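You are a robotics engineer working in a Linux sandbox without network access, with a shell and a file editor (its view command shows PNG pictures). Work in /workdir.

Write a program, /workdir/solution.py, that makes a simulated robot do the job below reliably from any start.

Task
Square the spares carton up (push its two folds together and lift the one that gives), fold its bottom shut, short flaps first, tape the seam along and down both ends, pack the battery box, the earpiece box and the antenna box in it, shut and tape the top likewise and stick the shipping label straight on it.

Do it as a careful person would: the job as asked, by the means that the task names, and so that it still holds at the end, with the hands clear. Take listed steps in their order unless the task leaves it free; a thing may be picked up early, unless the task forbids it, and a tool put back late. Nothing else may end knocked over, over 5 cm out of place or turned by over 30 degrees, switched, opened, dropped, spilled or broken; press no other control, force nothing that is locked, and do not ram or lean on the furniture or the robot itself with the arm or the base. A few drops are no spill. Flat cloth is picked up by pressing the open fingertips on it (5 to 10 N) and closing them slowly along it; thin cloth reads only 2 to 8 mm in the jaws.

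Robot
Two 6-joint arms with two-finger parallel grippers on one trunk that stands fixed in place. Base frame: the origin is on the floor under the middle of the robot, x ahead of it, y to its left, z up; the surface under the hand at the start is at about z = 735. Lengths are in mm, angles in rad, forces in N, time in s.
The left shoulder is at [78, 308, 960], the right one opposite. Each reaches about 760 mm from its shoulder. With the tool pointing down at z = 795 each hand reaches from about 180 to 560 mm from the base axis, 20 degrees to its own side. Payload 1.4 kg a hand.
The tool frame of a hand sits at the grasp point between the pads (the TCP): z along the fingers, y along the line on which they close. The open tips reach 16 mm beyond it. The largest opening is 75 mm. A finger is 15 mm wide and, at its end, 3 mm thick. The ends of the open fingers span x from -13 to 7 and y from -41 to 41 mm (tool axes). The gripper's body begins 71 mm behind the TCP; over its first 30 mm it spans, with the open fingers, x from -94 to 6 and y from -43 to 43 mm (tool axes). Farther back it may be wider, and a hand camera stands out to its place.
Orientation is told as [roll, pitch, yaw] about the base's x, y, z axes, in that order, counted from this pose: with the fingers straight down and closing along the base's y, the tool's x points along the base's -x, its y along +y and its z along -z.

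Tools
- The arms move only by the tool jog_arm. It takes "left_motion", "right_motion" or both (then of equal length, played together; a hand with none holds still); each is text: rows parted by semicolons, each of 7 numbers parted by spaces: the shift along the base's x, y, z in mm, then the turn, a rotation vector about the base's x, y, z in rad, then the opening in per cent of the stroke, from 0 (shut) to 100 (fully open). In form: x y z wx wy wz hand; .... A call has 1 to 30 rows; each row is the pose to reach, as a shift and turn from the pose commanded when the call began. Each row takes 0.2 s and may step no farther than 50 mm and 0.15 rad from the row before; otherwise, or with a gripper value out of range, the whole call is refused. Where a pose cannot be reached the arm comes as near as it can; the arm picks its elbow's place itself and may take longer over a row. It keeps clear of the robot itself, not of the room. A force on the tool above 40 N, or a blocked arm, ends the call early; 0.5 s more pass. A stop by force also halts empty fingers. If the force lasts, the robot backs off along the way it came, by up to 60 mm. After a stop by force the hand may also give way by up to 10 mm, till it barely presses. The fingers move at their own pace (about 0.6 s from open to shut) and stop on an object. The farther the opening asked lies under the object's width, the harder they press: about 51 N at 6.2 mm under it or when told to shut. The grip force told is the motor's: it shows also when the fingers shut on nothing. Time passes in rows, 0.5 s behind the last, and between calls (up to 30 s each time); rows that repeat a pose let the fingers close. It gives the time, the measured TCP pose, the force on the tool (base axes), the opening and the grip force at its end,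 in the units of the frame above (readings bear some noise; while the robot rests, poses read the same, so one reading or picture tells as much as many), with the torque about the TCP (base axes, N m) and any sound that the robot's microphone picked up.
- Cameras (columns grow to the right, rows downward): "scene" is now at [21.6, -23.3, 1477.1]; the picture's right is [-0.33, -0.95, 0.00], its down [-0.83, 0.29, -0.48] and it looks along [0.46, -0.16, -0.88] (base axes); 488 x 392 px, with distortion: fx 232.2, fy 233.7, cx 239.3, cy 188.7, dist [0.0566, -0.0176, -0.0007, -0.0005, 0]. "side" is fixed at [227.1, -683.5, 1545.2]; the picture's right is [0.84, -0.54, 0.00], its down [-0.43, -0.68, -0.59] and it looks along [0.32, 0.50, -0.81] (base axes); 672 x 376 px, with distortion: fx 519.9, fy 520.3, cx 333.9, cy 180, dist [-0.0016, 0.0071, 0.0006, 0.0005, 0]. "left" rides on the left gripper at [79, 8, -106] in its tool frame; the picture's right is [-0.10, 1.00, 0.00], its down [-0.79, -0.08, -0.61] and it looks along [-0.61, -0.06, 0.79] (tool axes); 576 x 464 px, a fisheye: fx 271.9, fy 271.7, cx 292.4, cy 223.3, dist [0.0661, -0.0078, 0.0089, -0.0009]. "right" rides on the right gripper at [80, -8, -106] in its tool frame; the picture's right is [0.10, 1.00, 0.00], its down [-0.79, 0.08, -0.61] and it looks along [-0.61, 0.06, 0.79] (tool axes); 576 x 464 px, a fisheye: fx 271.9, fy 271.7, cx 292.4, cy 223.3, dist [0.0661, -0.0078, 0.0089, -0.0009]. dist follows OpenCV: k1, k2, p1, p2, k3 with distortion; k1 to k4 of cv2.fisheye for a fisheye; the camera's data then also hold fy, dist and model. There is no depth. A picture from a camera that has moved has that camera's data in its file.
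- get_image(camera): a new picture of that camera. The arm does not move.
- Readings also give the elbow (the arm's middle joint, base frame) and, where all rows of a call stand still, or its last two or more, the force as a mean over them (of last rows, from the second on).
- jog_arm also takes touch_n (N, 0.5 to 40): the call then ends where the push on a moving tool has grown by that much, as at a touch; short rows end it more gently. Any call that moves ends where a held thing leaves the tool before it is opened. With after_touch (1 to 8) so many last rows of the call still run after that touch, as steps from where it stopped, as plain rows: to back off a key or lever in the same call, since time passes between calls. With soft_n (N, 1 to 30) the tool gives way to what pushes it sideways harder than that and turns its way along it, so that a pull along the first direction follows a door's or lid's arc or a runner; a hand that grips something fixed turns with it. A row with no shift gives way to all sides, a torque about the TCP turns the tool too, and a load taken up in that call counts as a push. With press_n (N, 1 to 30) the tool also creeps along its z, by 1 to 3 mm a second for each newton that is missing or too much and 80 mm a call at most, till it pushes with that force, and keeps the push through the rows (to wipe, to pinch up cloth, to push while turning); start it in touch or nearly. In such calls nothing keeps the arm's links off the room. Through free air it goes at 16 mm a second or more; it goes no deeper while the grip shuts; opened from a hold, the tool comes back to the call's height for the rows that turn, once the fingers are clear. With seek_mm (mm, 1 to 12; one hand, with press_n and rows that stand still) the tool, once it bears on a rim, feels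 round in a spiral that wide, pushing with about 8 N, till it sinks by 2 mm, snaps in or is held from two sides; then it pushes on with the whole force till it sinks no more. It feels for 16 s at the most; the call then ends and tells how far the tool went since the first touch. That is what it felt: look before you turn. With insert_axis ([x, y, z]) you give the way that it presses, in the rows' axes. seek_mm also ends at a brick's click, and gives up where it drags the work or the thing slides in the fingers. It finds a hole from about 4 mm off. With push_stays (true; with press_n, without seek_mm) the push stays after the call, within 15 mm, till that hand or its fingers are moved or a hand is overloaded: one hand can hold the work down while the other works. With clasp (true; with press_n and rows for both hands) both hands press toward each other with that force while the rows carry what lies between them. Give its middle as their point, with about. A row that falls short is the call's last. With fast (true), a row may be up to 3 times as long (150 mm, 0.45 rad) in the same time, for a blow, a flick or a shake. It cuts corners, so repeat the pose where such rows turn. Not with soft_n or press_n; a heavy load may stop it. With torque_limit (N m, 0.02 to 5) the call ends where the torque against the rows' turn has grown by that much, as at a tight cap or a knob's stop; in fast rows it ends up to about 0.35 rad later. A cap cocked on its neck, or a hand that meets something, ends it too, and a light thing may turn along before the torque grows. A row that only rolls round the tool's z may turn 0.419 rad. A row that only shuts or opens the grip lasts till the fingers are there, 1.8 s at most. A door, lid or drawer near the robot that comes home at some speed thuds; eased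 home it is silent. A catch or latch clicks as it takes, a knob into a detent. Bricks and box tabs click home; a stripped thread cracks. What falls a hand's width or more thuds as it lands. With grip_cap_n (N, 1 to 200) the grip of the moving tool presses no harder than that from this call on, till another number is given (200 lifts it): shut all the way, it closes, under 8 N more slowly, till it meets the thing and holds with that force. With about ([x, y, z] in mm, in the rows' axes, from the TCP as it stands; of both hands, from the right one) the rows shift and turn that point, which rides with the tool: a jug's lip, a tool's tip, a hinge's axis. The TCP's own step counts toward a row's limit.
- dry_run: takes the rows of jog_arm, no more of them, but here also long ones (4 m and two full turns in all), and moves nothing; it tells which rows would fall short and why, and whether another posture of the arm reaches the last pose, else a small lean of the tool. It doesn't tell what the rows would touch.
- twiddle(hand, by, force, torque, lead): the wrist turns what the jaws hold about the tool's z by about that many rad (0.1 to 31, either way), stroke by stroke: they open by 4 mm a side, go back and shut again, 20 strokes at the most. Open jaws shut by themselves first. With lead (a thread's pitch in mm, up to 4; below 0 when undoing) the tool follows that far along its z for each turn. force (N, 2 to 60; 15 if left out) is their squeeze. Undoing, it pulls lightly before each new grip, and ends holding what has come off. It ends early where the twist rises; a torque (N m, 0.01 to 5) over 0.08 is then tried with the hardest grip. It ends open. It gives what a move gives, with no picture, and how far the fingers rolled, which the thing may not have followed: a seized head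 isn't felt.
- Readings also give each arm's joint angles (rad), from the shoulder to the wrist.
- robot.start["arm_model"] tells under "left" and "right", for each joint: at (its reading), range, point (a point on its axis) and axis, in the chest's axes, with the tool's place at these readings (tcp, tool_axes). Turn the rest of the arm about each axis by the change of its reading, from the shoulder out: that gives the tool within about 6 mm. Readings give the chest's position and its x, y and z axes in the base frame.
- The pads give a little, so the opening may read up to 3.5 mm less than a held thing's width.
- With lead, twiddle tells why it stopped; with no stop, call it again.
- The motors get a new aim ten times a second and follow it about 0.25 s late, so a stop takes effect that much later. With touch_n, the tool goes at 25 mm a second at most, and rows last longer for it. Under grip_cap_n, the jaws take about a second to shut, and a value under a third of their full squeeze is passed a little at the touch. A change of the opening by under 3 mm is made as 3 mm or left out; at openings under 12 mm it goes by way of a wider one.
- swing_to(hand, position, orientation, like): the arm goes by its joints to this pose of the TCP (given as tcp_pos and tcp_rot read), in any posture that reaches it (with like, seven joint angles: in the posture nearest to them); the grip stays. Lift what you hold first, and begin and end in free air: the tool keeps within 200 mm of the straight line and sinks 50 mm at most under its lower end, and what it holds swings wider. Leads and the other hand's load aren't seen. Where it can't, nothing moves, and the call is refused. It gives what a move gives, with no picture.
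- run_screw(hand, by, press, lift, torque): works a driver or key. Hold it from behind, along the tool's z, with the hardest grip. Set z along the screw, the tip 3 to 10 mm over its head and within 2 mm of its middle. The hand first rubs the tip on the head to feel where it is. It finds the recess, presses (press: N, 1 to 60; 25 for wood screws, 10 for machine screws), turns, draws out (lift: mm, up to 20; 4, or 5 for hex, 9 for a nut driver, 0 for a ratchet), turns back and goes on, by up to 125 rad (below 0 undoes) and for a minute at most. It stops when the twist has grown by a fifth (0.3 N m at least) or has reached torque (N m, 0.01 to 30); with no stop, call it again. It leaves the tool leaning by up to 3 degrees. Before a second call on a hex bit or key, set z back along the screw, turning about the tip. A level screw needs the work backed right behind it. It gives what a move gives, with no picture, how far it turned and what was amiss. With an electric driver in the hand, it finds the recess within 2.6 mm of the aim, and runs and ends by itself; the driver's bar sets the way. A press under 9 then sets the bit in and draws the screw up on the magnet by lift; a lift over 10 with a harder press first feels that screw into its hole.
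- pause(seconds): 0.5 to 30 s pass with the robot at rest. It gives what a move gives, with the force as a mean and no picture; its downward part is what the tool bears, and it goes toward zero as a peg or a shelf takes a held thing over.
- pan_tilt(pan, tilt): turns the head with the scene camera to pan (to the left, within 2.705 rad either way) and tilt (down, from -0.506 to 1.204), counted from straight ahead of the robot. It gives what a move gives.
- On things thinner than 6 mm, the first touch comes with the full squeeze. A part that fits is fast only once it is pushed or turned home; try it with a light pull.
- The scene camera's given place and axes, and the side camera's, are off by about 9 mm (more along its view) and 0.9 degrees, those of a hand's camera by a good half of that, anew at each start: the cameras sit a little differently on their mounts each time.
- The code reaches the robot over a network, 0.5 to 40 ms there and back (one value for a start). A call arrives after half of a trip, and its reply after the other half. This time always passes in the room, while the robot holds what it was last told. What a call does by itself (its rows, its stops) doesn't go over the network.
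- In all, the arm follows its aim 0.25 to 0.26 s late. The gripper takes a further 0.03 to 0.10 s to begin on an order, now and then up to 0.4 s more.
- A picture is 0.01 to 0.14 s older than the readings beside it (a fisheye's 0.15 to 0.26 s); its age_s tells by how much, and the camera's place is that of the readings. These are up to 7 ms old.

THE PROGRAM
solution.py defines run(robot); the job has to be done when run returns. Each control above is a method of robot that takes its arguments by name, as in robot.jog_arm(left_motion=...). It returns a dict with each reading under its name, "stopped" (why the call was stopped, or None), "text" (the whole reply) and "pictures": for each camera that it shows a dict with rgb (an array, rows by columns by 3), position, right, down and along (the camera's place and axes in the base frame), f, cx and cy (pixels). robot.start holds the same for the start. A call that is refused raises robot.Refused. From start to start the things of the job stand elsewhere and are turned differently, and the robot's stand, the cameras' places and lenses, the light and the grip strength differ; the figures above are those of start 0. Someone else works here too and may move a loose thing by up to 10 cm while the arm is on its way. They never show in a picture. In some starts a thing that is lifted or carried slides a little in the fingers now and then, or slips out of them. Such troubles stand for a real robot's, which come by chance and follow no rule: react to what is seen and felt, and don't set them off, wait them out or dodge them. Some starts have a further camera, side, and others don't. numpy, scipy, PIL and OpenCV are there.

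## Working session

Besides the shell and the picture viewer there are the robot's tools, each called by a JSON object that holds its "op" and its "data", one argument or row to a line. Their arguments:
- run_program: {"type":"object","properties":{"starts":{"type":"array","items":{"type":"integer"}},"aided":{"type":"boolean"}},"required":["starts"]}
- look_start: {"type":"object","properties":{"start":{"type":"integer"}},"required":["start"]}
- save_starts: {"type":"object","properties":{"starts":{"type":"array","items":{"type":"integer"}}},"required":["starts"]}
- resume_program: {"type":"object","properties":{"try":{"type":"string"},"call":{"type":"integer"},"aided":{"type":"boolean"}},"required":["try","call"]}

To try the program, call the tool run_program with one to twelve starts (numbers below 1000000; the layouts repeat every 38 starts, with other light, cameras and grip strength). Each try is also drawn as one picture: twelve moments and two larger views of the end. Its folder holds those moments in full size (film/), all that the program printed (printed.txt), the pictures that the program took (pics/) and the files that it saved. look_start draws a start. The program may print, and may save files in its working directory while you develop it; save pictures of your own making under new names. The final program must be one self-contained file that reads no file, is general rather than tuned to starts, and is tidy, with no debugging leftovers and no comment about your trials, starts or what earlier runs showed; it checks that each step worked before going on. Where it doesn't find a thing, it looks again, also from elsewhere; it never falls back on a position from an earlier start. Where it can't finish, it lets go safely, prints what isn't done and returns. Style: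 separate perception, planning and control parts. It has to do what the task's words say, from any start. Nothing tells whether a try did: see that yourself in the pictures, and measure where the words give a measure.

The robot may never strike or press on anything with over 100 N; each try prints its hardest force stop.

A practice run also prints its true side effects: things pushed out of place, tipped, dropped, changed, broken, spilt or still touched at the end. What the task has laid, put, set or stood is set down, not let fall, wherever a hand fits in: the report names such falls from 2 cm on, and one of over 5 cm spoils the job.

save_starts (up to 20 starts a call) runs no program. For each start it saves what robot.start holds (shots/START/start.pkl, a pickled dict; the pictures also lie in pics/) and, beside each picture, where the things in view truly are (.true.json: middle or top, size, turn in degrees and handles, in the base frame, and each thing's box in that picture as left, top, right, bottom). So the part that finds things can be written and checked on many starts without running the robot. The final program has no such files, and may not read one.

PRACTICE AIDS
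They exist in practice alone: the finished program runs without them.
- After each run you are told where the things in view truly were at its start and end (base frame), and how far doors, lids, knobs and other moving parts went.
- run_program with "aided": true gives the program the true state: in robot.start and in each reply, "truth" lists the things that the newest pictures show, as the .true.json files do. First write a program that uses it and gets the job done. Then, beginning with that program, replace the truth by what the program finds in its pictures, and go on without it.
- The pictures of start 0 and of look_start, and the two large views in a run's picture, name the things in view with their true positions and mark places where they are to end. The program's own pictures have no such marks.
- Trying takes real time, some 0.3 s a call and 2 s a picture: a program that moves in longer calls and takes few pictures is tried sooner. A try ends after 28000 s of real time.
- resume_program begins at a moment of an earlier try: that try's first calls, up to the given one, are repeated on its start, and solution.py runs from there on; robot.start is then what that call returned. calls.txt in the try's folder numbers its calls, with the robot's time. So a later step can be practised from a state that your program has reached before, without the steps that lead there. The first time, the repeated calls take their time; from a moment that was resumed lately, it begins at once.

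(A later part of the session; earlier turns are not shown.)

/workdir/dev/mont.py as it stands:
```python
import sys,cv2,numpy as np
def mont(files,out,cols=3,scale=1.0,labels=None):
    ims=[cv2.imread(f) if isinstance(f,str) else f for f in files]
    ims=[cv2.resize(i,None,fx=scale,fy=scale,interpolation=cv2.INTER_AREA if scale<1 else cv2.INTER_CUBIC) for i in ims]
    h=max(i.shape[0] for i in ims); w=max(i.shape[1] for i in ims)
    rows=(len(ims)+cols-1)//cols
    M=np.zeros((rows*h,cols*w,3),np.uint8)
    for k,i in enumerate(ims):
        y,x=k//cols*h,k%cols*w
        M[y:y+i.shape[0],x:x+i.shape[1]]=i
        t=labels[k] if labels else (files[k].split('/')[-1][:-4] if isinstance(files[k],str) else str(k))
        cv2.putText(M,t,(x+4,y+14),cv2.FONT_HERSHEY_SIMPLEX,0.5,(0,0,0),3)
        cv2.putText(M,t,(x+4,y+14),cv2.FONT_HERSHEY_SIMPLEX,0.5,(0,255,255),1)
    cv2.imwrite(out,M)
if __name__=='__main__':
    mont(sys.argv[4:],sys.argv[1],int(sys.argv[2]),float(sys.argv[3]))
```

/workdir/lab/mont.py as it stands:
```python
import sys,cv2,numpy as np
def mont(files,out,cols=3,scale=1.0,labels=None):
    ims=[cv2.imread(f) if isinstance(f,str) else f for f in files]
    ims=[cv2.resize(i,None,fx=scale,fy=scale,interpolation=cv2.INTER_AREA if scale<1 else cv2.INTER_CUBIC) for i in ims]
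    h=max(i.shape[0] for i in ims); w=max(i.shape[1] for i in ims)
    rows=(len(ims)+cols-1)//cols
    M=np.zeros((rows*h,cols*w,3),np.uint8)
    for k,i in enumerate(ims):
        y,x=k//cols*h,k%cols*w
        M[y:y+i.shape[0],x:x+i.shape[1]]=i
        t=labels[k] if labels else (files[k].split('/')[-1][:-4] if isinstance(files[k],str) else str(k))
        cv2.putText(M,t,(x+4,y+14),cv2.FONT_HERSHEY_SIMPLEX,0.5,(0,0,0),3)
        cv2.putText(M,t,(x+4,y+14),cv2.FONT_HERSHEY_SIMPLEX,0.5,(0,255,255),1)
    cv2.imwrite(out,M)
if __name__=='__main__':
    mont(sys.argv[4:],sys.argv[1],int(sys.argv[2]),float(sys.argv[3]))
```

```bash
cd /workdir && sed -n 421,900p src/job.py
```

```text
            return True
        if not self.fold_long_flaps():
            return False
        if not self.layout.suits_taping(carton):
            return self.drag_carton(spot)
        way = gun_way(self.see_gun(), self.arms.around('right', 'gun'))
        if way.score < 0.15 and not self.move_gun(self.layout.ready, 6):
            return False
        self.take_gun(way)
        self.arms.go(right=Aim(self.arms.aims['right'].p + 60 * EZ))
        self.check_gun()
        self.hold_seam()
        self.tapings += 1
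        Taping(self, (7, 0, -7)[self.tapings % 3]).run()
        self.put_gun_back()

    def is_taped(self):
        """The head sees the seam and the left end; the right hand has to look at the right end."""
        carton, picture, edge = self.carton, self.eyes.picture(), HALF_LONG - 8
        if (taped_share(picture, carton, (-edge, 0, 4), (edge, 0, 4)) < 0.94
                or taped_share(picture, carton, (-HALF_LONG, 0, -6), (-HALF_LONG, 0, -38)) < 0.85):
            return False
        picture = self.eyes.look_at('right', carton.at(HALF_LONG, 0, -25), carton.a, 200, 0.8)
        return taped_share(picture, find_again(picture, carton) or carton, (HALF_LONG, 0, -6), (HALF_LONG, 0, -38)) > 0.85

    def hold_seam(self):
        way = workable(seam_holding_way(self.carton, self.arms.obstacles('carton')), 'hold the long flaps')
        self.arms.travel('left', way.aim(0, 100))
        self.eyes.confirm('carton')
        self.unfolded.update(LONG_FLAPS)
        self.arms.go(step=12, left=[way.aim(1, push=-3 * EZ), way.aim(2, push=-8 * EZ)])
        if self.arms.point('left')[2] > self.carton.rim - 15:
            self.arms.go(left=Aim(push=-22 * EZ))
        if not -15 < self.arms.point('left')[2] - self.carton.rim < 30:
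            raise Failed('the long flaps are not held flat')
        self.things['carton'], self.unfolded = self.carton.shut(), set()

    # Turning the carton over ------------------------------------------------------------------------------------------

    def turn_over(self):
        upright, spot, first = self.layout.packing, self.layout.rolling, 0
        carton = self.see_carton((spot.put(self.carton), {}), turn=25)
        roll = find_roll(self.eyes.picture(), carton)
        if roll == 180:
            self.things['carton'], self.overfolded = upright.put(carton), []
            return True
        if roll == 90:
            first, carton = ON_SIDE, replace(carton, rim=TABLE + 2 * HALF_WIDE - 4)
            spot = Carton(*rolling_blocks(spot, upright)[first].middle[:2], upright.yaw)
            upright = Carton(*carton.world(spot.local(upright.origin))[:2], carton.yaw)
        if carton.near(spot, 22, 8):
            self.roll(rolling_blocks(carton, upright)[first:], [row[4] for row in ROLLING[first:]])
        else:
            self.things['carton'] = carton
            self.drag_carton(spot)
            self.things['carton'] = replace(self.carton, rim=RIM_BOTTOM_UP)

    def roll(self, blocks, downs):
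        """Clasps the end walls near an upper edge, and rolls the carton over backward between the fingers."""
        def aims(stations, force):
            return {hand: [way.aim(i, 0, TOWARD_MIDDLE[hand] * force * blocks[i].R[:, 0] - downs[i] * EZ)
                           for i in stations] for hand, way in ways.items()}

        def apart(i, out, back):
            return {hand: Aim(way.p[i] - TOWARD_MIDDLE[hand] * out * blocks[i].R[:, 0] - back * way.R[i][:, 2],
                              way.R[i], 0, ZERO) for hand, way in ways.items()}

        arms, obstacles = self.arms, self.arms.obstacles('carton')
        ways = {hand: workable(clasping_way(hand, blocks, obstacles), 'turn the carton over') for hand in HANDS}
        for hand, aim in apart(0, 25, 0).items():
            arms.loads[hand] = Load(13 * EZ)
            arms.travel(hand, aim)
        arms.go(step=8, rise=2.5, **{hand: aims([0], 0)[hand] + aims([0], 10)[hand] for hand in HANDS})
        for last in range(1, len(blocks)):
            if min(abs(arms.force(hand) @ blocks[last - 1].R[:, 0]) for hand in HANDS) < 2.5:
                raise Failed('the carton slipped out of the clasp')
            arms.go(step=12, turn=0.05, **aims([last], 10))
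        arms.go(**aims([last], 0))
        arms.go(step=15, **apart(last, 12, 35))
        arms.loads.update(dict.fromkeys(HANDS, Load()))
        self.things['carton'] = self.layout.packing

    # Packing ----------------------------------------------------------------------------------------------------------

    def pack(self):
        if self.unchecked:
            self.look_inside(self.see_standing())
        if len(self.packed) == len(BOX_SIZES):
            return True
        carton, boxes = self.see_standing(), self.see_boxes()
        box, spot = boxes[0], self.layout.filling(carton, boxes)
        if not carton.near(spot, 12, 4):
            return self.tow(spot)
        way = grasping_way(box, self.arms.around('left', box.name))
        if way.score < 0.05 and self.park_box([carton.body()]):
            return False
        self.take_box(box, way)
        self.put_box(box, self.carton)
        self.look_inside(self.carton)

    def take_box(self, box, way):
        """Lifts a box, and takes it over the carton with room for it to swing down in the fingers."""
        arms, (length, width, height) = self.arms, box.size
        self.grip_box(box, way)
        self.check_box(box)
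        level = box.world(grid((15 - length / 2, 0, length / 2 - 15), [0], [height / 2]).T)
        middles = np.r_[level, [way.tip(1) - (length - FROM_END - width / 2) * EZ]]
        arms.loads['left'] = Load(balls=np.c_[(middles - way.p[1]) @ way.R[1], [width / 2 + 3] * 4])
        self.carried, self.unchecked = (self.things.pop(box.name), way), True
        arms.go(step=15, left=way.aim(0))
        self.check_box(box)
        arms.travel('left', packing_aim(self.carton, ENTRY, 0, HOVER))
        self.check_box(box)
        self.eyes.confirm('carton')
        self.things['carton'] = find_again(self.eyes.picture(), self.carton) or self.carton

    def put_box_back(self):
        """Lays a box that is still in the fingers back on the table."""
        arms, (box, way) = self.arms, self.carried or (None, None)
        if box and arms.width('left') > 15:
            if norm(self.carton.local(arms.point('left'))[:2]) < HALF_WIDE:
                arms.go(step=15, left=[packing_aim(self.carton, ENTRY, 0, z, push=ZERO)
                                       for z in np.linspace(max(arms.point('left')[2], 780), HOVER, 4)])
            aims = laying_aims(box, way)
            arms.travel('left', aims[0])
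            arms.go(step=10, left=aims + [Aim()] * 2 + [Aim(grip=(box.size[1] + 14) / STROKE)] * 3 + [way.aim(0)])
            self.things[box.name] = box
        self.carried = None

    def put_box(self, box, carton):
        """Sets a box on the floor and, gripped anew at its end, takes it to its lane, clear of the short flaps."""
        def aims(*stations):
            return [packing_aim(carton, *station) for station in stations]

        def along():
            return carton.local(arms.point('left'))[0]

        arms, side, still = self.arms, BOX_SIDES[box.name], [Aim()] * 2
        loose = [Aim(grip=(arms.width('left') + 10) / STROKE)] * 4
        arms.go(step=15, left=aims((ENTRY, 0, 950), (ENTRY, 0, 880), (ENTRY, 0, 800)))
        for lane in side * INNER_LANE + vec(0, 9, -9):
            arms.go(step=8, left=aims((46, lane, 795, None, ZERO), (46, lane, 760), (46, lane, 753, None, -1.5 * EZ)))
            if arms.point('left')[2] < 768:
                break
        if arms.point('left')[2] > 792:
            raise Failed(f'the {box.name} does not come down flat')
        arms.loads['left'], self.carried, end = Load(), None, along() + FROM_END
        arms.go(step=6, left=loose + aims((end - 7, lane, 756, None, ZERO)) + still + [Aim(grip=0)] * 5)
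        near, outer = max(along() - end + max(FAR_END, box.size[0] / 2) - 2, NEAREST), side * OUTER_LANE or lane
        arms.go(step=6, left=aims((near, lane, 760), (near, outer, 766), (near, outer, 760)) + still + loose)
        arms.go(step=12, cap=200, left=aims((near, outer, 785), (NEAREST, 0, 800)))
        if side > 0:
            arms.go(step=8, left=[Aim(grip=0)] * 3 + aims((NEAREST, 0, 755), (NEAREST - 8, 0, 755)))
            arms.jaws('left', 20, 40, 55, 70, 85, 85, 85, 50, 40)
            arms.go(step=12, left=aims((NEAREST, 0, 800)))
        arms.go(step=18, left=aims((ENTRY, 0, 805), (ENTRY, 0, 880), (ENTRY, 0, 965)))

    def look_inside(self, carton):
        """Notes which boxes lie in the carton. One that was seen there may be hidden by the next."""
        picture = self.eyes.look_at('left', carton.at(0, 0, -75), EZ, 320)
        self.packed.update(name for name in BOX_SIZES if is_inside(picture, carton, name))
        self.unchecked = False

    # Labelling --------------------------------------------------------------------------------------------------------

    def label(self):
        carton = self.see_carton((self.carton, {}))
        label = find_label(self.eyes.picture(), carton)
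        if label:
            self.press_label(label)
            return True
        feeder = self.see_feeder()
        peeling, laying = labelling_ways(feeder, carton, self.arms.obstacles('feeder', 'carton'))
        arms = self.arms
        arms.travel('left', workable(peeling, 'take the label').aim(0, 30))
        arms.go(step=8, cap=200, left=[peeling.aim(1), peeling.aim(2)] + [Aim(grip=grip) for grip in (15, 8, 0, 0, 0)])
        arms.go(step=8, left=[peeling.aim(i) for i in range(3, len(PEELING))])
        arms.loads['left'] = Load(balls=vec((0, 0, 50, 45), (0, 0, 85, 45)))
        arms.travel('left', workable(laying, 'lay the label').aim(0), step=30, turn=0.1)
        arms.go(step=5, left=[laying.aim(i) for i in range(1, 6)])
        arms.loads['left'] = Load()
        way = self.dab(carton.at(35, LABEL_LANE, 4))
        arms.go(step=4, left=[laying.aim(6, 14)] * 4 + [laying.aim(7), laying.aim(8)])
        arms.go(step=15, right=[Aim(push=ZERO), way.aim(-1)])

    def dab(self, point):
        """The right fingertips come down on a point and press on it."""
        way = workable(pressing_way('right', point[None], self.arms.around('right', 'carton')), 'press the label')
        self.arms.travel('right', way.aim(0, 0))
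        self.arms.go(step=8, right=[way.aim(1), way.aim(1, push=-8 * EZ), Aim()])
        return way

    def press_label(self, label):
        points = label.world(grid((46, 23, 0, -23, -46), [0], [label.z - TABLE]).T)
        way = workable(pressing_way('right', points, self.arms.around('right', 'carton')), 'press the label')
        self.arms.travel('right', way.aim(0, 0))
        for i in range(1, len(points) + 1):
            above = Aim(way.p[i] + 14 * EZ, way.R[i], 0, ZERO)
            self.arms.go(step=10, right=[above, way.aim(i), way.aim(i, push=-8 * EZ), Aim(), Aim(push=ZERO), above])
        self.arms.go(right=way.aim(-1))


class Taping:
    """One run of the gun: up the right end, along the seam and down the left end, where the blade cuts the tape.

    A station is the roller's place along the seam and above the rim, the gun's lean, and its push along a and down.
    The roller cannot be seen on the right end, so runs that follow a miss climb it a little aside.
    """
    WALL, TOP = HALF_LONG + ROLLER_RADIUS, 4 + ROLLER_RADIUS

    def __init__(self, job, aside):
        self.job, self.arms, self.carton, self.grasp, self.lead = job, job.arms, job.carton, job.grasp, ZERO
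        self.aside, self.low = aside, -56 if job.carton.rim == RIM_BOTTOM_UP else -44

    def place(self, along, up, lean, push=0.0, down=0.0):
        """Where the roller is to be read: under a push, the wrist bends aside by more than its motors tell."""
        return vec(along, self.aside * (along > HALF_LONG) - 2.5 - 0.25 * push, up)

    def aim(self, along, up, lean, push=0.0, down=0.0):
        """A carton that has given way to the roller is pushed the less for it."""
        push = min(push + 0.11 * max(-self.job.carton.local(self.carton.origin)[0] - 3, 0), 0) if push < -1 else push
        along, across, up = self.place(along, up, lean, push) + self.lead
        return roller_aim(self.carton, self.grasp, along, up, lean, across, push * self.carton.a - down * EZ)

    def roller(self):
        return self.carton.local(self.arms.point('right', (Gun.ROLLER - Gun.GRIP) @ self.grasp))

    def move(self, *stations, step=8):
        """Goes through stations and tells what was heard. The next move makes up for the roller's drift."""
        self.arms.sounds = ''
        self.arms.go(step=step, turn=0.05, rise=2.5, right=[self.aim(*station) for station in stations])
        self.job.check_gun()
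        free = np.abs(self.arms.aims['right'].push @ self.carton.R) < 2
        self.lead = np.clip(self.lead + 0.6 * free * (self.place(*stations[-1]) - self.roller()), -25, 25)
        return self.arms.sounds

    def sight(self):
        """Finds how far the roller really is to the side of the seam, as the gun sags in the fingers."""
        self.arms.travel('right', self.aim(90, 45, 14))
        self.job.check_gun()
        self.see_seam()
        (p, R), expected, across = self.arms.pose('right'), self.carton.world(self.roller()), self.carton.b
        seen = self.job.eyes.search(lambda picture: find_roller(picture, expected, R @ self.grasp.T), hands=())
        if seen is None:
            raise Failed('the roller was not found')
        seen = expected + (seen - expected) @ across * across
        self.grasp = self.grasp @ Rotation.align_vectors([(expected - p) @ R], [(seen - p) @ R])[0].as_matrix()

    def see_seam(self):
        self.carton = self.carton.put(find_again(self.job.eyes.picture(), self.job.carton.put(self.carton)) or self.carton)

    def settle(self, *stations):
        """Goes through stations and stays at the last till the roller is on the seam, as the carton may give way."""
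        self.move(*stations)
        for _ in range(2):
            self.see_seam()
            if abs((self.place(*stations[-1]) - self.roller())[1]) < 5:
                break
            self.move(stations[-1])
        if norm(self.place(*stations[-1]) - self.roller()) > 45:
            raise Failed('the roller does not bear on the carton')

    def climb(self):
        wall, low = self.WALL, self.low - 4
        self.move((wall + 30, 45, 14), (wall + 25, low, 14), step=20)
        self.move((wall + 16, low, 14))
        self.settle((wall + 3, low, 14), (wall, low + 2, 14, -6.5))
        for up in (-36, -18):
            self.settle((wall, up, 15, -6.5))
        self.move((wall, -14, 16), (wall + 3, 20, 20), (HALF_LONG - 8, 22, 24), (HALF_LONG - 8, self.TOP, 26, 0, 3))
        self.carton = replace(self.carton, rim=self.carton.rim + np.clip(self.roller()[2] - self.TOP, -18, 10))
        self.settle((HALF_LONG - 10, self.TOP, 26, 0, 7))

    def cross(self, *places):
        for along in places:
            self.move((along, self.TOP, np.interp(along, (-100, 50, 115), (42, 35, 26)), -0.5, 7.5))

    def descend(self):
        wall = -self.WALL
        for along in (-112, -128, -140, -152):
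            self.move((along, self.TOP, 42, 0, 6.5))
            if self.roller()[2] < -3:
                break
        self.lead = ZERO
        self.move((wall - 6, -18, 43))
        self.move((wall - 3, -18, 43))
        self.move((wall, -20, 43, 6.5, 1.5))
        self.move((wall, -34, 44, 6.5, 1))
        self.move((wall, self.low + 4, 44, 6.5, 1))
        for lean in range(41, 25, -3):
            if 'snap' in self.move((wall, self.low + 4, lean, 6.5, 1)):
                break
        self.move((wall, self.low + 4, lean), (wall - 35, self.low + 8, 35), (wall - 35, 50, 35), step=15)

    def run(self):
        arms, a, b = self.arms, self.carton.a, self.carton.b
        way = workable(side_holding_way(self.carton, arms.obstacles('carton')), 'hold the carton')
        self.sight()
        self.climb()
        self.cross(90, 50)
        p = arms.aims['left'].p
        arms.go(left=[Aim(p - 20 * a, push=ZERO), Aim(p + 25 * EZ - 80 * a + 30 * b)])
        arms.travel('left', Aim(way.p[2] + 60 * EZ + 90 * b - 40 * a, way.R[2], 0))
        self.see_seam()
        self.cross(10, -35, -80)
        arms.go(left=[Aim(way.p[2] + 40 * EZ + 30 * b), way.aim(2), way.aim(2, push=-22 * EZ)])
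        self.descend()
        arms.go(left=[Aim(push=ZERO), Aim(way.p[2] + 30 * EZ + 40 * b)])
        arms.rest(['left'])


def run(robot):
    job = Job(robot)
    plan = job.plan()
    while plan and job.repeat(*plan[0][1:]):
        plan.pop(0)
    if plan:
        print('Not done:', '; '.join(what for what, _, _ in plan))
    job.repeat(job.stand_clear, 2)
```

```bash
cd /workdir && cat src/control.py src/eyes.py; cat lab/hook.py
```

```text
from planning import *

# ======================================================================================================================
# Control
# ======================================================================================================================

STIFFNESS = 1000 * vec(80, 80, 80, 10, 10, 10)          # of the joints, in N mm for one rad
MOST_BEND = 0.4                                         # a joint that lags by more counts as blocked
RESTS = {'left': (vec(330, 380, 1000), vec(200, 560, 1000)), 'right': (vec(300, -540, 1000), vec(130, -640, 1000))}


class Load:
    """In tool axes: the point that a hand pushes with, and the balance point, weight and balls of what it holds."""

    def __init__(self, point=ZERO, balance=ZERO, weight=0.0, balls=None):
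        self.point, self.balance, self.weight, self.balls = point, balance, weight, balls

    def wrench(self, R, push):
        lift = self.weight * EZ
        return np.r_[push + lift, np.cross(R @ self.point, push) + np.cross(R @ self.balance, lift)]


class Arms:
    """Moves the arms. Their joints are springs, so a hand exerts a force by being sent beyond where it is to be."""

    def __init__(self, robot):
        self.robot, self.state = robot, robot.start
        self.things, self.sounds, self.unsure = {}, '', set(HANDS)
        self.sent, self.aims, self.loads = {}, {}, dict.fromkeys(HANDS, Load())
        for hand in HANDS:
            self.accept(hand, min(100.0, self.width(hand) / STROKE))

    def accept(self, hand, grip):
        """Takes the place where a hand is for the place where it was sent."""
        self.sent[hand], self.aims[hand] = self.reading(hand), Aim(*self.pose(hand), grip, ZERO)

    def reading(self, hand):
        turn = Rotation.from_euler('xyz', self.state[hand + '_tcp_rot']).as_matrix()
        return vec(*self.state[hand + '_tcp_pos']), turn @ DOWN

    def pose(self, hand):
        return tool_pose(hand, self.joints(hand))

    def point(self, hand, in_tool=TIP * EZ):
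        p, R = self.pose(hand)
        return p + R @ in_tool

    def joints(self, hand):
        return true_joints(hand, *self.reading(hand))

    def width(self, hand):
        return self.state[hand + '_width']

    def force(self, hand):
        """What the hand exerts, by how far its joints are bent."""
        joints, R, load = self.joints(hand), self.pose(hand)[1], self.loads[hand]
        levers = jacobian(hand, joints).T
        torques = STIFFNESS * (true_joints(hand, *self.sent[hand]) - joints) - levers @ load.wrench(R, ZERO)
        levers = levers[:, :3] + np.cross(levers[:, 3:], R @ load.point)
        trust = vec(1, 1, 1, 6, 6, 6)
        return np.linalg.lstsq(levers * trust[:, None], torques * trust, rcond=None)[0]

    def tool(self, hand, grip=None):
        return tool_balls(self.width(hand) / STROKE if grip is None else grip, self.loads[hand].balls)

    def balls(self, hands, extra):
        covers = [arm_balls(hand, self.joints(hand), self.tool(hand)) for hand in hands]
        middles, radii = (np.concatenate(part) for part in zip(*covers))
        return Balls(middles, radii + extra * np.where(radii > 30, 1.5, 1))

    def obstacles(self, *without):
        return [block for name, thing in self.things.items() if name not in without for block in thing.blocks()]

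    def around(self, hand, *without):
        """What a hand that works alone has to keep clear of."""
        return self.obstacles(*without) + [self.balls([OTHER[hand]], 15)]

    def command(self, hand, aim):
        """The pose to send for an aim."""
        joints, margin = solve(hand, aim.p, aim.R)
        if margin < -0.12:
            raise Failed(f'the {hand} hand cannot reach {aim.p.round()}')
        bends = jacobian(hand, joints).T @ self.loads[hand].wrench(aim.R, aim.push) / STIFFNESS
        joints = joints + bends / max(1, np.abs(bends).max() / MOST_BEND)
        motors = np.clip(joints - FLAWS[hand].angles, LOWEST + vec(0, 0, 0.25, 0, 0, 0) + 0.01, HIGHEST - 0.01)
        p, R = tool_pose(hand, motors)
        return p - FLAWS[hand].shift, R

    def call(self, control, **arguments):
        try:
            self.state = getattr(self.robot, control)(**arguments)
        except self.robot.Refused as refusal:
            raise Failed(f'{control} was refused: {refusal}') from refusal
        self.sounds += f" {self.state.get('heard', '')}"

    def pause(self, seconds):
        self.call('pause', seconds=seconds)

    def play(self, aims, **options):
        """Plays lists of aims of equal length, one list for a hand."""
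        rows = [{hand: (self.command(hand, aim), aim) for hand, aim in zip(aims, now)} for now in zip(*aims.values())]
        while rows:
            rows = list(self.bridged(rows))
            rows = rows[self.send(rows[:30], options):]

    def bridged(self, rows):
        """The rows, with more between them where a step would be too long."""
        last = self.sent
        for row in rows:
            parts = 1 + int(max(max(norm(p - last[hand][0]) / 48, norm(rotvec(R @ last[hand][1].T)) / 0.145)
                                for hand, ((p, R), _) in row.items()))
            for part in range(1, parts + 1):
                yield {hand: (between(last[hand], pose, part / parts), aim) for hand, (pose, aim) in row.items()}
            last = {hand: pose for hand, (pose, _) in row.items()}

    def send(self, rows, options):
        """Plays rows and tells how many are done with. A hold that is lost on the way is for the caller to check.

        After a stop, a hand counts as sent to where it was; so does an idle hand that sags then.
        """
        def text(hand, pose, aim):
            p, R = self.sent[hand]
            return ' '.join(f'{number:.4f}' for number in (*pose[0] - p, *rotvec(pose[1] @ R.T), aim.grip))

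        motions = {hand + '_motion': '; '.join(text(hand, *row[hand]) for row in rows) for hand in rows[0]}
        idle = {hand: self.reading(hand) for hand in HANDS if hand not in rows[0]}
        self.call('jog_arm', **motions, **options)
        short = next((f'{key}: {value}' for key, value in self.state.items() if 'out of reach' in key), None)
        trouble = self.state['stopped'] or short
        if not trouble:
            for hand, (pose, aim) in rows[-1].items():
                self.sent[hand], self.aims[hand] = pose, aim
            return len(rows)
        number = re.search(r'row (\d+)', trouble)
        done = int(number[1]) if number else 1
        for hand, (_, aim) in rows[done - 1].items():
            self.accept(hand, aim.grip)
        self.sent.update({hand: was for hand, was in idle.items() if norm(self.reading(hand)[0] - was[0]) > 4})
        self.unsure.update(HANDS)
        if 'left the tool' in trouble:
            return max(done - 1, 1)
        lack = re.search(r'short by ([\d.]+) mm and ([\d.]+) rad', trouble)
        if lack and float(lack[1]) < 8 and float(lack[2]) < 0.12:
            return done
        raise Failed(f'a move ended early: {trouble}')

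    def go(self, step=25.0, turn=0.1, rise=4.0, cap=None, **hands):
        """Straight moves through aims, for one hand or both in step. step, turn, rise: mm, rad and N for a row."""
        ways = {hand: [way] if isinstance(way, Aim) else list(way) for hand, way in hands.items()}
        rows = {hand: [self.aims[hand]] for hand in ways}
        for i in range(max(map(len, ways.values()))):
            legs = {hand: (rows[hand][-1], way[min(i, len(way) - 1)].after(rows[hand][-1])) for hand, way in ways.items()}
            count = 1 + int(0.999 * max(max(norm(b.p - a.p) / step, norm(rotvec(b.R @ a.R.T)) / turn,
                                            norm(b.push - a.push) / rise) for a, b in legs.values()))
            for hand, (a, b) in legs.items():
                rows[hand] += [Aim(*between((a.p, a.R), (b.p, b.R), share), b.grip, a.push + (b.push - a.push) * share)
                               for share in np.arange(1, count + 1) / count]
        self.play({hand: aims[1:] for hand, aims in rows.items()}, **({'grip_cap_n': cap} if cap else {}))

    def jaws(self, hand, *grips, cap=None):
        self.go(cap=cap, **{hand: [Aim(grip=grip) for grip in grips]})

    def travel(self, hand, goal, step=45.0, turn=0.14):
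        """Takes a hand through free air to an aim, round what stands in the way."""
        last = self.aims[hand]
        goal = replace(goal.after(last), push=ZERO)
        self.command(hand, goal)
        way = route(hand, solve(hand, last.p, last.R)[0], solve(hand, goal.p, goal.R)[0],
                    self.tool(hand, max(last.grip, goal.grip)), self.around(hand))
        if way is None:
            raise Failed(f'the {hand} arm has no free way to {goal.p.round()}')
        fine = np.vstack([np.linspace(a, b, 60) for a, b in zip(way, way[1:])])
        p, R = tool_pose(hand, fine)
        lengths = np.maximum(norm(np.diff(p, axis=0)) / step, norm(np.diff(R.reshape(-1, 9), axis=0)) / 1.414 / turn)
        passed = np.r_[0, np.cumsum(lengths)]
        marks = np.linspace(0, passed[-1], int(passed[-1]) + 2)[1:]
        joints = np.column_stack([np.interp(marks, passed, angles) for angles in fine.T])
        self.play({hand: [Aim(*tool_pose(hand, row), goal.grip, ZERO) for row in joints]})

    def rest(self, hands=HANDS, wide=False):
        """Takes the hands out of the head camera's view, the one with more room first."""
        def room_of(hand):
            return clearance(hand, self.joints(hand), self.tool(hand), self.obstacles())

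        for hand in sorted(hands, key=room_of, reverse=True):
            goal = Aim(RESTS[hand][wide], attitude(20, 0))
            if norm(self.aims[hand].p - goal.p) > 1:
                self.travel(hand, goal)
            if hand in self.unsure:
                p, R = self.command(hand, self.aims[hand])
                self.call('swing_to', hand=hand, position=p.tolist(), like=list(self.state[hand + '_joint angles']),
                          orientation=Rotation.from_matrix(R @ DOWN).as_euler('xyz').tolist())
                self.sent[hand] = p, R
                self.unsure.remove(hand)

    def at_rest(self, hand):
        return min(norm(self.aims[hand].p - rest) for rest in RESTS[hand]) < 10

    def release(self, hand):
        """Opens a hand where it is, unless it is shut on nothing."""
        if self.width(hand) > 1 and not self.at_rest(hand):
            aim = replace(self.aims[hand], grip=np.clip(self.width(hand) / STROKE + 15, 60, 100))
            self.send([{hand: (self.sent[hand], aim)}] * 3, {'grip_cap_n': 200})

    def draw_back(self, hand):
        """Ends a hand's push, and draws it back and up as far as it can reach."""
        self.loads[hand] = Load()
        if self.at_rest(hand):
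            return
        self.go(**{hand: Aim(push=ZERO)})
        for choices in (((45, 10), (30, 0)), ((15, 60), (15, 30))):
            aim = self.aims[hand]
            goals = [aim.p - back * aim.R[:, 2] + up * EZ for back, up in choices]
            goals = [p for p in goals if ease(hand, p[None, None], aim.R[None, None], self.tool(hand), [])[0] > 0]
            if goals:
                self.go(step=15, **{hand: Aim(goals[0])})
from perception import *
from control import *

# ======================================================================================================================
# Looking
# ======================================================================================================================

GAZES = ((-0.08, 1.15), (-0.4, 1.05), (0.25, 1.1))      # the head's pan and tilt, in rad


class Eyes:
    """Takes pictures and looks for things in them, from other poses if need be."""

    def __init__(self, robot, arms):
        self.robot, self.arms, self.gaze, self.shade = robot, arms, None, None
        self.mounts, self.doubted = {}, {}

    def picture(self, gaze=GAZES[0]):
        if gaze != self.gaze:
            self.arms.call('pan_tilt', pan=gaze[0], tilt=gaze[1])
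            self.gaze = gaze
        data = self.robot.get_image(camera='scene')['pictures']['scene']
        picture = Picture(data, self.arms.balls(HANDS, 13), self.mounts.get('scene'), self.shade)
        if self.shade is None:
            self.shade = picture.shade
        return picture

    def hand_picture(self, hand):
        p, R = self.arms.pose(hand)
        data = carried(self.robot.get_image(camera=hand)['pictures'][hand], self.arms.reading(hand), (p, R))
        fingers = self.arms.tool(hand)[len(HAND_BALLS):]
        return Picture(data, Balls(p + fingers[:, :3] @ R.T, fingers[:, 3]), self.mounts.get(hand))

    def search(self, finder, hands=HANDS):
        """What the finder makes of a picture, with these hands out of the way; None if no view shows it."""
        for wide in (False, True)[:1 + bool(hands)]:
            self.arms.rest(hands, wide)
            for gaze in GAZES:
                found = finder(self.picture(gaze))
                if found is not None:
                    return found
        return None

    def look_at(self, hand, point, outward, distance, aside=0.4):
        """A picture that a hand takes of a point of a surface."""
        way = looking_way(hand, point, outward, self.arms.around(hand), distance, aside)
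        self.arms.travel(hand, workable(way, 'take a look').aim(0, 100))
        return self.hand_picture(hand)

    def find(self, name, finder):
        return self.note(name, self.search(finder))

    def note(self, name, thing):
        """Notes where a thing was found, for the arms to keep clear of it."""
        if thing is None:
            raise Failed(f'the {name} was not found')
        self.arms.things[name] = thing
        return thing

    def calibrate_head(self):
        self.arms.rest()
        mounts = [mount for mount in (find_mount(self.picture(gaze)) for gaze in GAZES[::-1]) if mount]
        if mounts:
            shifts, turns = zip(*mounts)
            self.mounts['scene'] = np.mean(shifts, 0), Rotation.from_matrix(turns).mean().as_matrix()

    def calibrate_arm(self, hand, see_flat):
        """Measures how an arm differs from its readings, by views of the flat carton from its hand."""
        arms, flat, views = self.arms, see_flat(), []
        for aim in viewing_aims(hand, flat, arms.around(hand)):
            with suppress(Failed):
                arms.travel(hand, aim)
                views.append((self.hand_picture(hand), arms.reading(hand)))
        if not see_flat().near(flat, 5, 1.5):
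            raise Failed('the carton was moved')
        found = fit_arm(hand, views, flat) if views else None
        if found is None:
            raise Failed(f'the {hand} arm could not be measured')
        FLAWS[hand], self.mounts[hand] = found
        arms.aims[hand] = Aim(*arms.pose(hand)).after(arms.aims[hand])

    def confirm(self, name, hand=None):
        """With a hand about to take it: makes sure that nobody has moved a thing, unless a new look has shown that."""
        thing, doubted = self.arms.things[name], self.doubted.pop(name, None)
        if doubted and doubted.near(thing, 15, 10):
            return
        if has_moved(self.hand_picture(hand) if hand else self.picture(), thing, self.arms.things['table']):
            self.doubted[name] = thing
            raise Failed(f'the {name} is not where it was')
import pickle,os,sys,time,traceback,glob,io,numpy as np
import sol as S
from tru import *
np.set_printoptions(precision=1,suppress=True,linewidth=200)
_f=None
def log(*a):
    global _f
    if _f is None: _f=open('log.txt','a')
    print(*a,file=_f,flush=True)
KNOWN=('stops so far','stopped','text','t','truth','pictures','chest position','chest axes','head pan, tilt')
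def caller():
    f=sys._getframe(2); names=[]
    while f:
        if type(f.f_locals.get('self')).__name__ in('Job','Taping') and f.f_code.co_name not in('repeat','<lambda>'): names.append(f.f_code.co_name)
        f=f.f_back
    return '<'.join(names[:2])
class Spy:
    def __init__(s,robot):
        s._r=robot; s.start=robot.start; s.Refused=robot.Refused; s.n=0; s.T={}; s.all={}; s.hist=open('hist.pkl','ab'); s.said=''; s.job=None; s.t=0; s.heard=''
        s._t(robot.start)
    def _t(s,r):
        if r.get('truth'): s.T={t['name']:t for t in r['truth']}; s.all.update(s.T)
    def __getattr__(s,name):
        f=getattr(s._r,name)
        def g(**kw):
            s.n+=1; who=caller()
            try: r=f(**kw)
            except s.Refused as e:
                log('#%d %s REFUSED %s'%(s.n,name,e)); raise
            s._t(r); s.t=r.get('t',s.t)
            pickle.dump((s.n,name,kw,{k:v for k,v in r.items() if k not in('pictures','text')},who),s.hist); s.hist.flush()
            if name=='get_image': log('#%d'%s.n,who,'pic',kw['camera']); return r
            if name=='pan_tilt': return r
            hs=[h for h in S.HANDS if h+'_motion' in kw or kw.get('hand')==h]
            ex={k:v for k,v in r.items() if k not in KNOWN and not any(k==h+x for h in S.HANDS for x in('_tcp_pos','_tcp_rot','_wrist_force','_torque','_width','_grip_force','_joint angles','_elbow','_mean force'," joints allow a turn about the tool's z of"))}
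            now=show(true_carton(S,s.T)) if s.T else ''
            log('#%d t%.0f'%(s.n,s.t),who,name if name!='jog_arm' else '',*['%s%s F%s w%.1f'%(h[0].upper(),np.array(r[h+'_tcp_pos']).round().astype(int),np.array(r[h+'_wrist_force']).round().astype(int),r[h+'_width']) for h in hs],'STOP '+str(r['stopped']) if r.get('stopped') else '',ex or '','| '+now if now!=s.said else '')
            s.said=now
            return r
        return g
class P(pickle.Pickler):
    def persistent_id(s,o): return 'robot' if isinstance(o,Spy) else None
def records(run,robot=None):
    class U(pickle.Unpickler):
        def persistent_load(s,k): return robot
    f=open('/workdir/runs/'+run+'/keep.pkl','rb')
    while True:
        try: yield U(f).load()
        except EOFError: return
S.Job0=S.Job
class Stop(BaseException): pass
def run(robot,resume=None,upto=99,extra=None,fallback=False,fine=None,turns=999,sets={}):
    vars(S).update(sets)
    spy=Spy(robot); first=0; t0=time.time()
    if resume:
        n,first,job=[k for k in records(resume[0],spy) if k[0]==resume[1]][-1]; spy.n=n
        S.FLAWS.update(getattr(job,'flaws',{}))
        for k,v in dict(overfolded=['left','right']*2*(first in(5,9)),carried=None,unchecked=False,tapings=0).items(): vars(job).setdefault(k,v)
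        job.packed=set(job.packed)
        vars(job.eyes).setdefault('shade',None)
        if 'left_tcp_pos' in robot.start: job.arms.state=robot.start
    else: job=S.Job(spy)
    spy.job=job; eyes=open('eye.pkl','ab')
    said=[]
    def say(*a):
        log('!!',*a); said.append(a[0][:40])
        if len(said)<4: print('#%d'%spy.n,' '.join(a)[:90])
        if said[-3:]==[said[-1]]*3: raise Stop
    S.print=say
    find,picture,hand_picture=S.Eyes.note,S.Eyes.picture,S.Eyes.hand_picture
    def find2(s,name,*a,**k):
        try: t=find(s,name,*a,**k)
        except S.Failed:
            t=true_thing(S,spy.all,name)
            if not fallback or t is None or isinstance(t,str): raise
            if isinstance(t,S.Carton): t=S.replace(t,skew=0,**{f:getattr(s.arms.things[name],f,0) for f in S.SIDES if getattr(t,f)==-99})
            s.arms.things[name]=t; log('!! FALLBACK',name)
        log('   SEE',name,show(t),'| true',show(true_thing(S,spy.T,name))); return t
    def keep(f,cam):
        def g(s,*a,**k):
            p=f(s,*a,**k); pickle.dump(dict(n=spy.n,cam=cam or a[0],who=caller(),arms=p.arms,mount=s.mounts.get(cam or a[0]),flaws=dict(S.FLAWS),data={k:v for k,v in p.data.items() if k!='rgb'},things=dict(s.arms.things),truth=spy.T,
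               state={k:v for k,v in s.arms.state.items() if k not in('pictures','text','truth')},grasp=job.grasp),eyes); eyes.flush(); return p
        return g
    S.Eyes.note,S.Eyes.picture,S.Eyes.hand_picture=find2,keep(picture,'scene'),keep(hand_picture,None)
    import extras; extras.patch(S,spy,job,log)
    if fine: extras.fine(S,spy,log,*fine)
    count=[0]
    if extra: return getattr(extras,extra)(S,spy,job,log)
    plan=job.plan; keepf=open('keep.pkl','ab')
    def wrap(i,what,step):
        def g():
            count[0]+=1
            if i>upto or count[0]>turns: raise Stop
            job.flaws=dict(S.FLAWS); P(keepf).dump((spy.n,i,job)); keepf.flush()
            log('== %d %s @%d t%.0f cpu%.0f real%.0f'%(i,what,spy.n,spy.t,time.process_time(),time.time()-t0)); return step()
        return g
    steps=[(what,wrap(i,what,step),turns) for i,(what,step,turns) in enumerate(plan())][first:]
    S.Job.plan=lambda s:steps
    class J:
        def __new__(c,r): return job
    S.Job=J
    job.__class__=S.Job0; S.Job0.__qualname__='Job0'
    try: S.run(spy)
    except Stop: pass
    except Exception: log(traceback.format_exc()); print(traceback.format_exc()[-700:])
    if robot.__class__.__name__!='Fake': robot.pan_tilt(pan=2.6,tilt=0)
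    log('== END @%d t%.0f cpu%.0f real%.0f'%(spy.n,spy.t,time.process_time(),time.time()-t0))
```

```bash
cd /workdir && cat lab/lg.sh; cat lab/vv.py; ls runs/102_start17; tail -30 runs/102_start17/printed.txt | cut -c1-250
```

```text
#!/bin/bash
# lg.sh RUN[/START] [from] [to] : log without pictures
r=${1%%/*}; s='*'; [[ $1 == */* ]] && s=${1##*/}
awk -v a=${2:-0} -v b=${3:-99999} '/^#[0-9]/{n=substr($1,2)+0} n>=a&&n<=b' /workdir/runs/$(printf %03d $((10#$r)))_start$s/log.txt | grep -v " pic \|see_boxes  \|^#[0-9]* t[0-9]* see_[a-z<_]*  [LR]" | sed 's/  */ /g; s/\[ /[/g; s/ w0.0//g; s/<[a-z_]* / /' | cut -c1-${W:-150}
"""viewing runs"""
import sys,glob,json,pickle,os,io
sys.path.insert(0,'/workdir/lab')
import sol as S
from sol import *
from tru import *
from mont import mont
np.set_printoptions(precision=1,suppress=True,linewidth=200)
def rundir(r):
    a,*b=str(r).split('/'); return glob.glob('/workdir/runs/%03d_start%s'%(int(a),b[0] if b else '*'))[0]
def stream(f):
    f=open(f,'rb')
    while True:
        try: yield pickle.load(f)
        except EOFError: return
def eyes(r):
    d=rundir(r); out={}
    if os.path.exists(d+'/eye.pkl'):
        fs=sorted((f for f in glob.glob(d+'/pics/*.png') if '/000_' not in f),key=lambda f:int(f.split('/')[-1].split('_')[0]))
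        L=list(stream(d+'/eye.pkl'))
        for e,f in zip(L[::-1],fs[::-1]): e['file']=f[:-3]; e['id']='%s:%d'%(r,e['n']); out[e['n']]=e
        out=dict(sorted(out.items()))
    return out
def data_of(e):
    f=e['file']; j=dict(e.get('data') or json.load(open(f+'json'))); FLAWS.update(e.get('flaws',{})); j['rgb']=cv2.imread(f+'png')[...,::-1].copy(); return j
def pic(e,mount='own'): return Picture(data_of(e),e['arms'],e['mount'] if isinstance(mount,str) else mount)
def tr(e,name): return true_thing(S,e['truth'],name)
def draw(P,things=(),scale=2,box=None,points=(),paint=None):
    im=P.rgb.astype(np.uint8)[...,::-1] if paint is None else np.dstack([(255*np.clip(paint,0,1)).astype(np.uint8)]*3)
    im=cv2.resize(im,None,fx=scale,fy=scale,interpolation=cv2.INTER_CUBIC)
    dot=lambda p,c,r=4:cv2.circle(im,tuple((((p+.5)*scale-.5)*4).round().astype(int).tolist()),r,c,-1,cv2.LINE_AA,2)
    for t in things:
        if t is None or isinstance(t,str): continue
        F=t.faces(); (f,c,s),ac,ol=P.edges(F,7.); px=P.camera.project(F[f,c]*(1-s)+F[f,(c+1)%4]*s)
        for p,o in zip(px,ol): dot(p,(0,255,0) if o else (255,255,0))
    for p in points: dot(P.camera.project(np.array(p)),(255,0,255),6)
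    if box is not None:
        if len(box)==2:
            c=P.camera.project(np.array(box[0])); r=box[1]; box=(c[0]-r,c[1]-r,c[0]+r,c[1]+r)
        x0,y0,x1,y1=[int(max(v,0)*scale) for v in box]; im=im[y0:y1,x0:x1]
    return im
def shot(i,cam='scene'):
    st=pickle.load(open(f'/workdir/shots/{i}/start.pkl','rb')); return st['pictures'][cam],st
if __name__=='__main__':
    E=eyes(sys.argv[1]); ns=[int(x) for x in sys.argv[4:]]
    mont([draw(pic(E[n]),[t for k,t in E[n]['things'].items()],float(sys.argv[3])) for n in ns],'/tmp/v.png',int(sys.argv[2]),1,['%d %s'%(n,E[n]['who']) for n in ns])
def arms_of(st):
    A=Arms.__new__(Arms); A.state=st; A.loads=dict.fromkeys(HANDS,Load()); return A.balls(HANDS,13)
def shot_truth(i,cam='scene'): return {t['name']:t for t in json.load(open(glob.glob(f'/workdir/shots/{i}/pics/*{cam}.true.json')[0]))['things']}
def job_at(r,n=None):
    import hook
    L=[k for k in hook.records(rundir(r).split('/')[-1]) if n is None or k[0]<=n]; j=L[-1][2]; FLAWS.update(j.flaws); return j
def all_eyes(first=0):
    for d in sorted(glob.glob('/workdir/runs/*/eye.pkl')):
        r=d.split('/')[-2]
        if int(r[:3])>=first: yield from eyes('%d/%s'%(int(r[:3]),r.split('start')[1])).values()
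calls.txt
eye.pkl
film
film.png
hist.pkl
keep.pkl
log.txt
pics
printed.txt
solution.py
```

```bash
cd /workdir && W=170 lab/lg.sh 102/17 304 372; head -20 runs/102_start17/calls.txt | cut -c1-200
```

```text
 SEE carton 430 -111 -64.4 B sk-1.3 LRFB 90 90 90 90 | true 427 -113 -65.0 U sk2.0 LRFB 2 -0 1 ?
 TAPED (-100, 0, 4) 0.025
== 7 pack the boxes @306 t563 cpu54 real673
 SEE carton 430 -111 -64.4 U sk-1.4 LRFB 1 1 1 0 | true 427 -113 -65.0 U sk2.0 LRFB 2 -0 1 ?
 SEE battery box 335 87 121.2 | true 332 86 -59.0
 SEE earpiece box 529 145 140.3 | true 525 144 -38.0
 SEE antenna box 421 201 0.4 | true 418 202 -180.0
#311 t567 grip_box L[334 74 837] F[0 2 2] w75.1 | 426 -110 -65.0 U sk2.0 LRFB 2 ? 1 0
#313 t568 grip_box L[334 72 766] F[0 0 1] w75.1 
#314 t572 grip_box L[334 72 765] F[0 0 -1] w51.8 
#315 t574 take_box L[328 78 829] F[3 -1 -3] w51.8 
#316 t579 take_box L[436 -157 1035] F[-7 8 -6] w51.8 | 426 -110 -65.0 U sk2.0 LRFB 2 -0 1 0
#319 t583 put_box L[443 -162 814] F[-4 4 -2] w51.8 | 426 -110 -65.0 U sk2.0 LRFB ? -0 1 0
#320 t586 put_box L[419 -159 776] F[-6 7 4] w51.8 
#321 t591 put_box L[428 -180 776] F[0 0 -1] w51.8 
#322 t594 put_box L[401 -170 780] F[-1 2 0] w61.9 | 424 -108 -65.0 U sk2.0 LRFB ? -0 1 0
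#323 t596 put_box L[436 -148 818] F[8 -8 0] w61.9 
#324 t599 put_box L[443 -163 981] F[2 -4 0] w61.9 | 424 -108 -65.0 U sk2.0 LRFB 2 -0 1 0
#325 t603 look_inside L[449 -101 979] F[-5 4 -2] w74.9 
 INSIDE battery box True [3.2 -52.5 -81. ] (0, 3)
 INSIDE earpiece box False [-188.3 196.8 -85. ] (26, 0)
 INSIDE antenna box False [-287.1 125.7 -88. ] (64, 0)
== 7 pack the boxes @326 t603 cpu57 real712
 SEE carton 428 -110 -64.0 U sk-2.3 LRFB 1 1 1 0 | true 426 -111 -65.0 U sk2.0 LRFB 2 -0 1 ?
 SEE earpiece box 529 145 140.8 | true 525 144 -38.0
 SEE antenna box 421 201 0.4 | true 418 202 -180.0
#331 t609 grip_box L[522 143 837] F[-4 0 0] w62.8 | 424 -108 -65.0 U sk2.0 LRFB 2 ? 1 0
#333 t611 grip_box L[525 142 768] F[-2 -1 1] w62.8 | 424 -108 -65.0 U sk2.0 LRFB 2 ? ? 0
#334 t614 grip_box L[524 142 767] F[0 0 0] w48.4 
#335 t616 take_box L[519 142 831] F[2 0 -3] w48.4 | 424 -108 -65.0 U sk2.0 LRFB 2 ? 1 0
#336 t620 take_box L[439 -156 1046] F[-6 6 -4] w48.4 | 424 -108 -65.0 U sk2.0 LRFB 2 -0 1 0
#339 t624 put_box L[443 -163 822] F[5 -5 0] w48.4 | 424 -108 -65.0 U sk2.0 LRFB ? -0 1 0
#340 t627 put_box L[455 -140 779] F[4 -4 3] w48.4 | 424 -109 -65.0 U sk2.0 LRFB ? -0 1 0
#341 t632 put_box L[466 -158 776] F[3 -2 0] w49.5 | 424 -108 -65.0 U sk2.0 LRFB ? -0 1 0
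#342 t635 put_box L[474 -132 779] F[0 0 1] w58.3 
#343 t637 put_box L[435 -147 819] F[-3 2 -2] w58.3 
#344 t640 put_box L[432 -143 774] F[3 -5 -1] | 422 -105 -64.0 U sk2.0 LRFB ? -0 1 0
#345 t648 put_box L[433 -144 776] F[-1 1 0] w30.2 {'heard': 'crack'} | 420 -108 -65.0 U sk2.0 LRFB ? -0 1 0
#346 t650 put_box L[436 -145 817] F[-6 6 0] w30.2 | 420 -107 -65.0 U sk2.0 LRFB ? -0 1 0
#347 t653 put_box L[441 -162 982] F[2 -3 1] w30.2 | 420 -107 -65.0 U sk2.0 LRFB 1 -0 1 0
#348 t656 look_inside L[446 -101 982] F[6 -3 3] w75.1 
 INSIDE battery box True [1. -65.1 -81. ] (-1, 3)
 INSIDE earpiece box True [14.1 55.3 -79. ] (-1, 4)
 INSIDE antenna box False [-284.5 127.3 -88. ] (64, 0)
== 7 pack the boxes @349 t656 cpu59 real764
 SEE carton 424 -108 -64.3 U sk-2.6 LRFB 2 1 1 0 | true 422 -110 -65.0 U sk2.0 LRFB 1 -0 1 ?
 SEE antenna box 421 202 0.3 | true 418 202 -180.0
#353 t662 grip_box L[442 196 839] F[-4 2 2] w59.9 | 420 -107 -65.0 U sk2.0 LRFB 1 ? 1 0
#355 t663 grip_box L[441 196 768] F[0 0 2] w59.9 
#356 t667 grip_box L[440 197 766] F[0 0 0] w32.6 
#357 t669 take_box L[436 198 832] F[-4 0 -1] w32.6 
#358 t674 take_box L[436 -155 1047] F[-4 4 -4] w32.6 | 420 -107 -65.0 U sk2.0 LRFB 1 -0 1 0
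#361 t678 put_box L[439 -162 822] F[-7 9 0] w32.6 | 420 -107 -65.0 U sk2.0 LRFB ? -0 1 0
#362 t680 put_box L[432 -149 778] F[-3 3 4] w32.6 
#363 t685 put_box L[443 -169 781] F[0 -2 1] w32.2 
#364 t688 put_box L[434 -155 781] F[1 -1 0] w42.1 
#365 t690 put_box L[431 -147 818] F[3 -4 -1] w42.1 
#366 t692 put_box L[437 -160 982] F[-2 0 0] w42.1 | 420 -107 -65.0 U sk2.0 LRFB 1 -0 1 0
#367 t697 look_inside L[352 -137 965] F[-3 8 -2] w75.1 
 INSIDE battery box True [4.7 -62.5 -81. ] (-1, 3)
 INSIDE earpiece box True [17.4 58. -79. ] (-1, 4)
 INSIDE antenna box True [-2.3 -8. -81. ] (0, 0)
== 7 pack the boxes @368 t697 cpu62 real805
== 8 fold the top shut @368 t697 cpu62 real805
 SEE carton 424 -107 -64.4 U sk-2.6 LRFB 2 1 1 0 | true 422 -110 -65.0 U sk2.0 LRFB 1 -0 1 ?
#371 t707 fold_short_flap R[480 -229 950] F[-4 -4 -1] | 420 -107 -65.0 U sk2.0 LRFB 1 -0 1 0
#372 t712 fold_short_flap R[442 -154 859] F[1 -1 4] | 420 -107 -65.0 U sk2.0 LRFB 1 77 1 0
1 1.4 s jog_arm
2 2.1 s swing_to
3 4.8 s jog_arm
4 5.5 s swing_to
5 6.8 s pan_tilt
6 6.8 s get_image
7 8.3 s pan_tilt
8 8.3 s get_image
9 9.6 s pan_tilt
10 9.6 s get_image
11 9.7 s get_image
12 9.7 s get_image
13 10.3 s get_image
14 10.3 s get_image
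15 13.8 s jog_arm
16 13.8 s get_image
17 15.4 s jog_arm
18 15.4 s get_image
19 16.7 s jog_arm
20 16.8 s get_image
```

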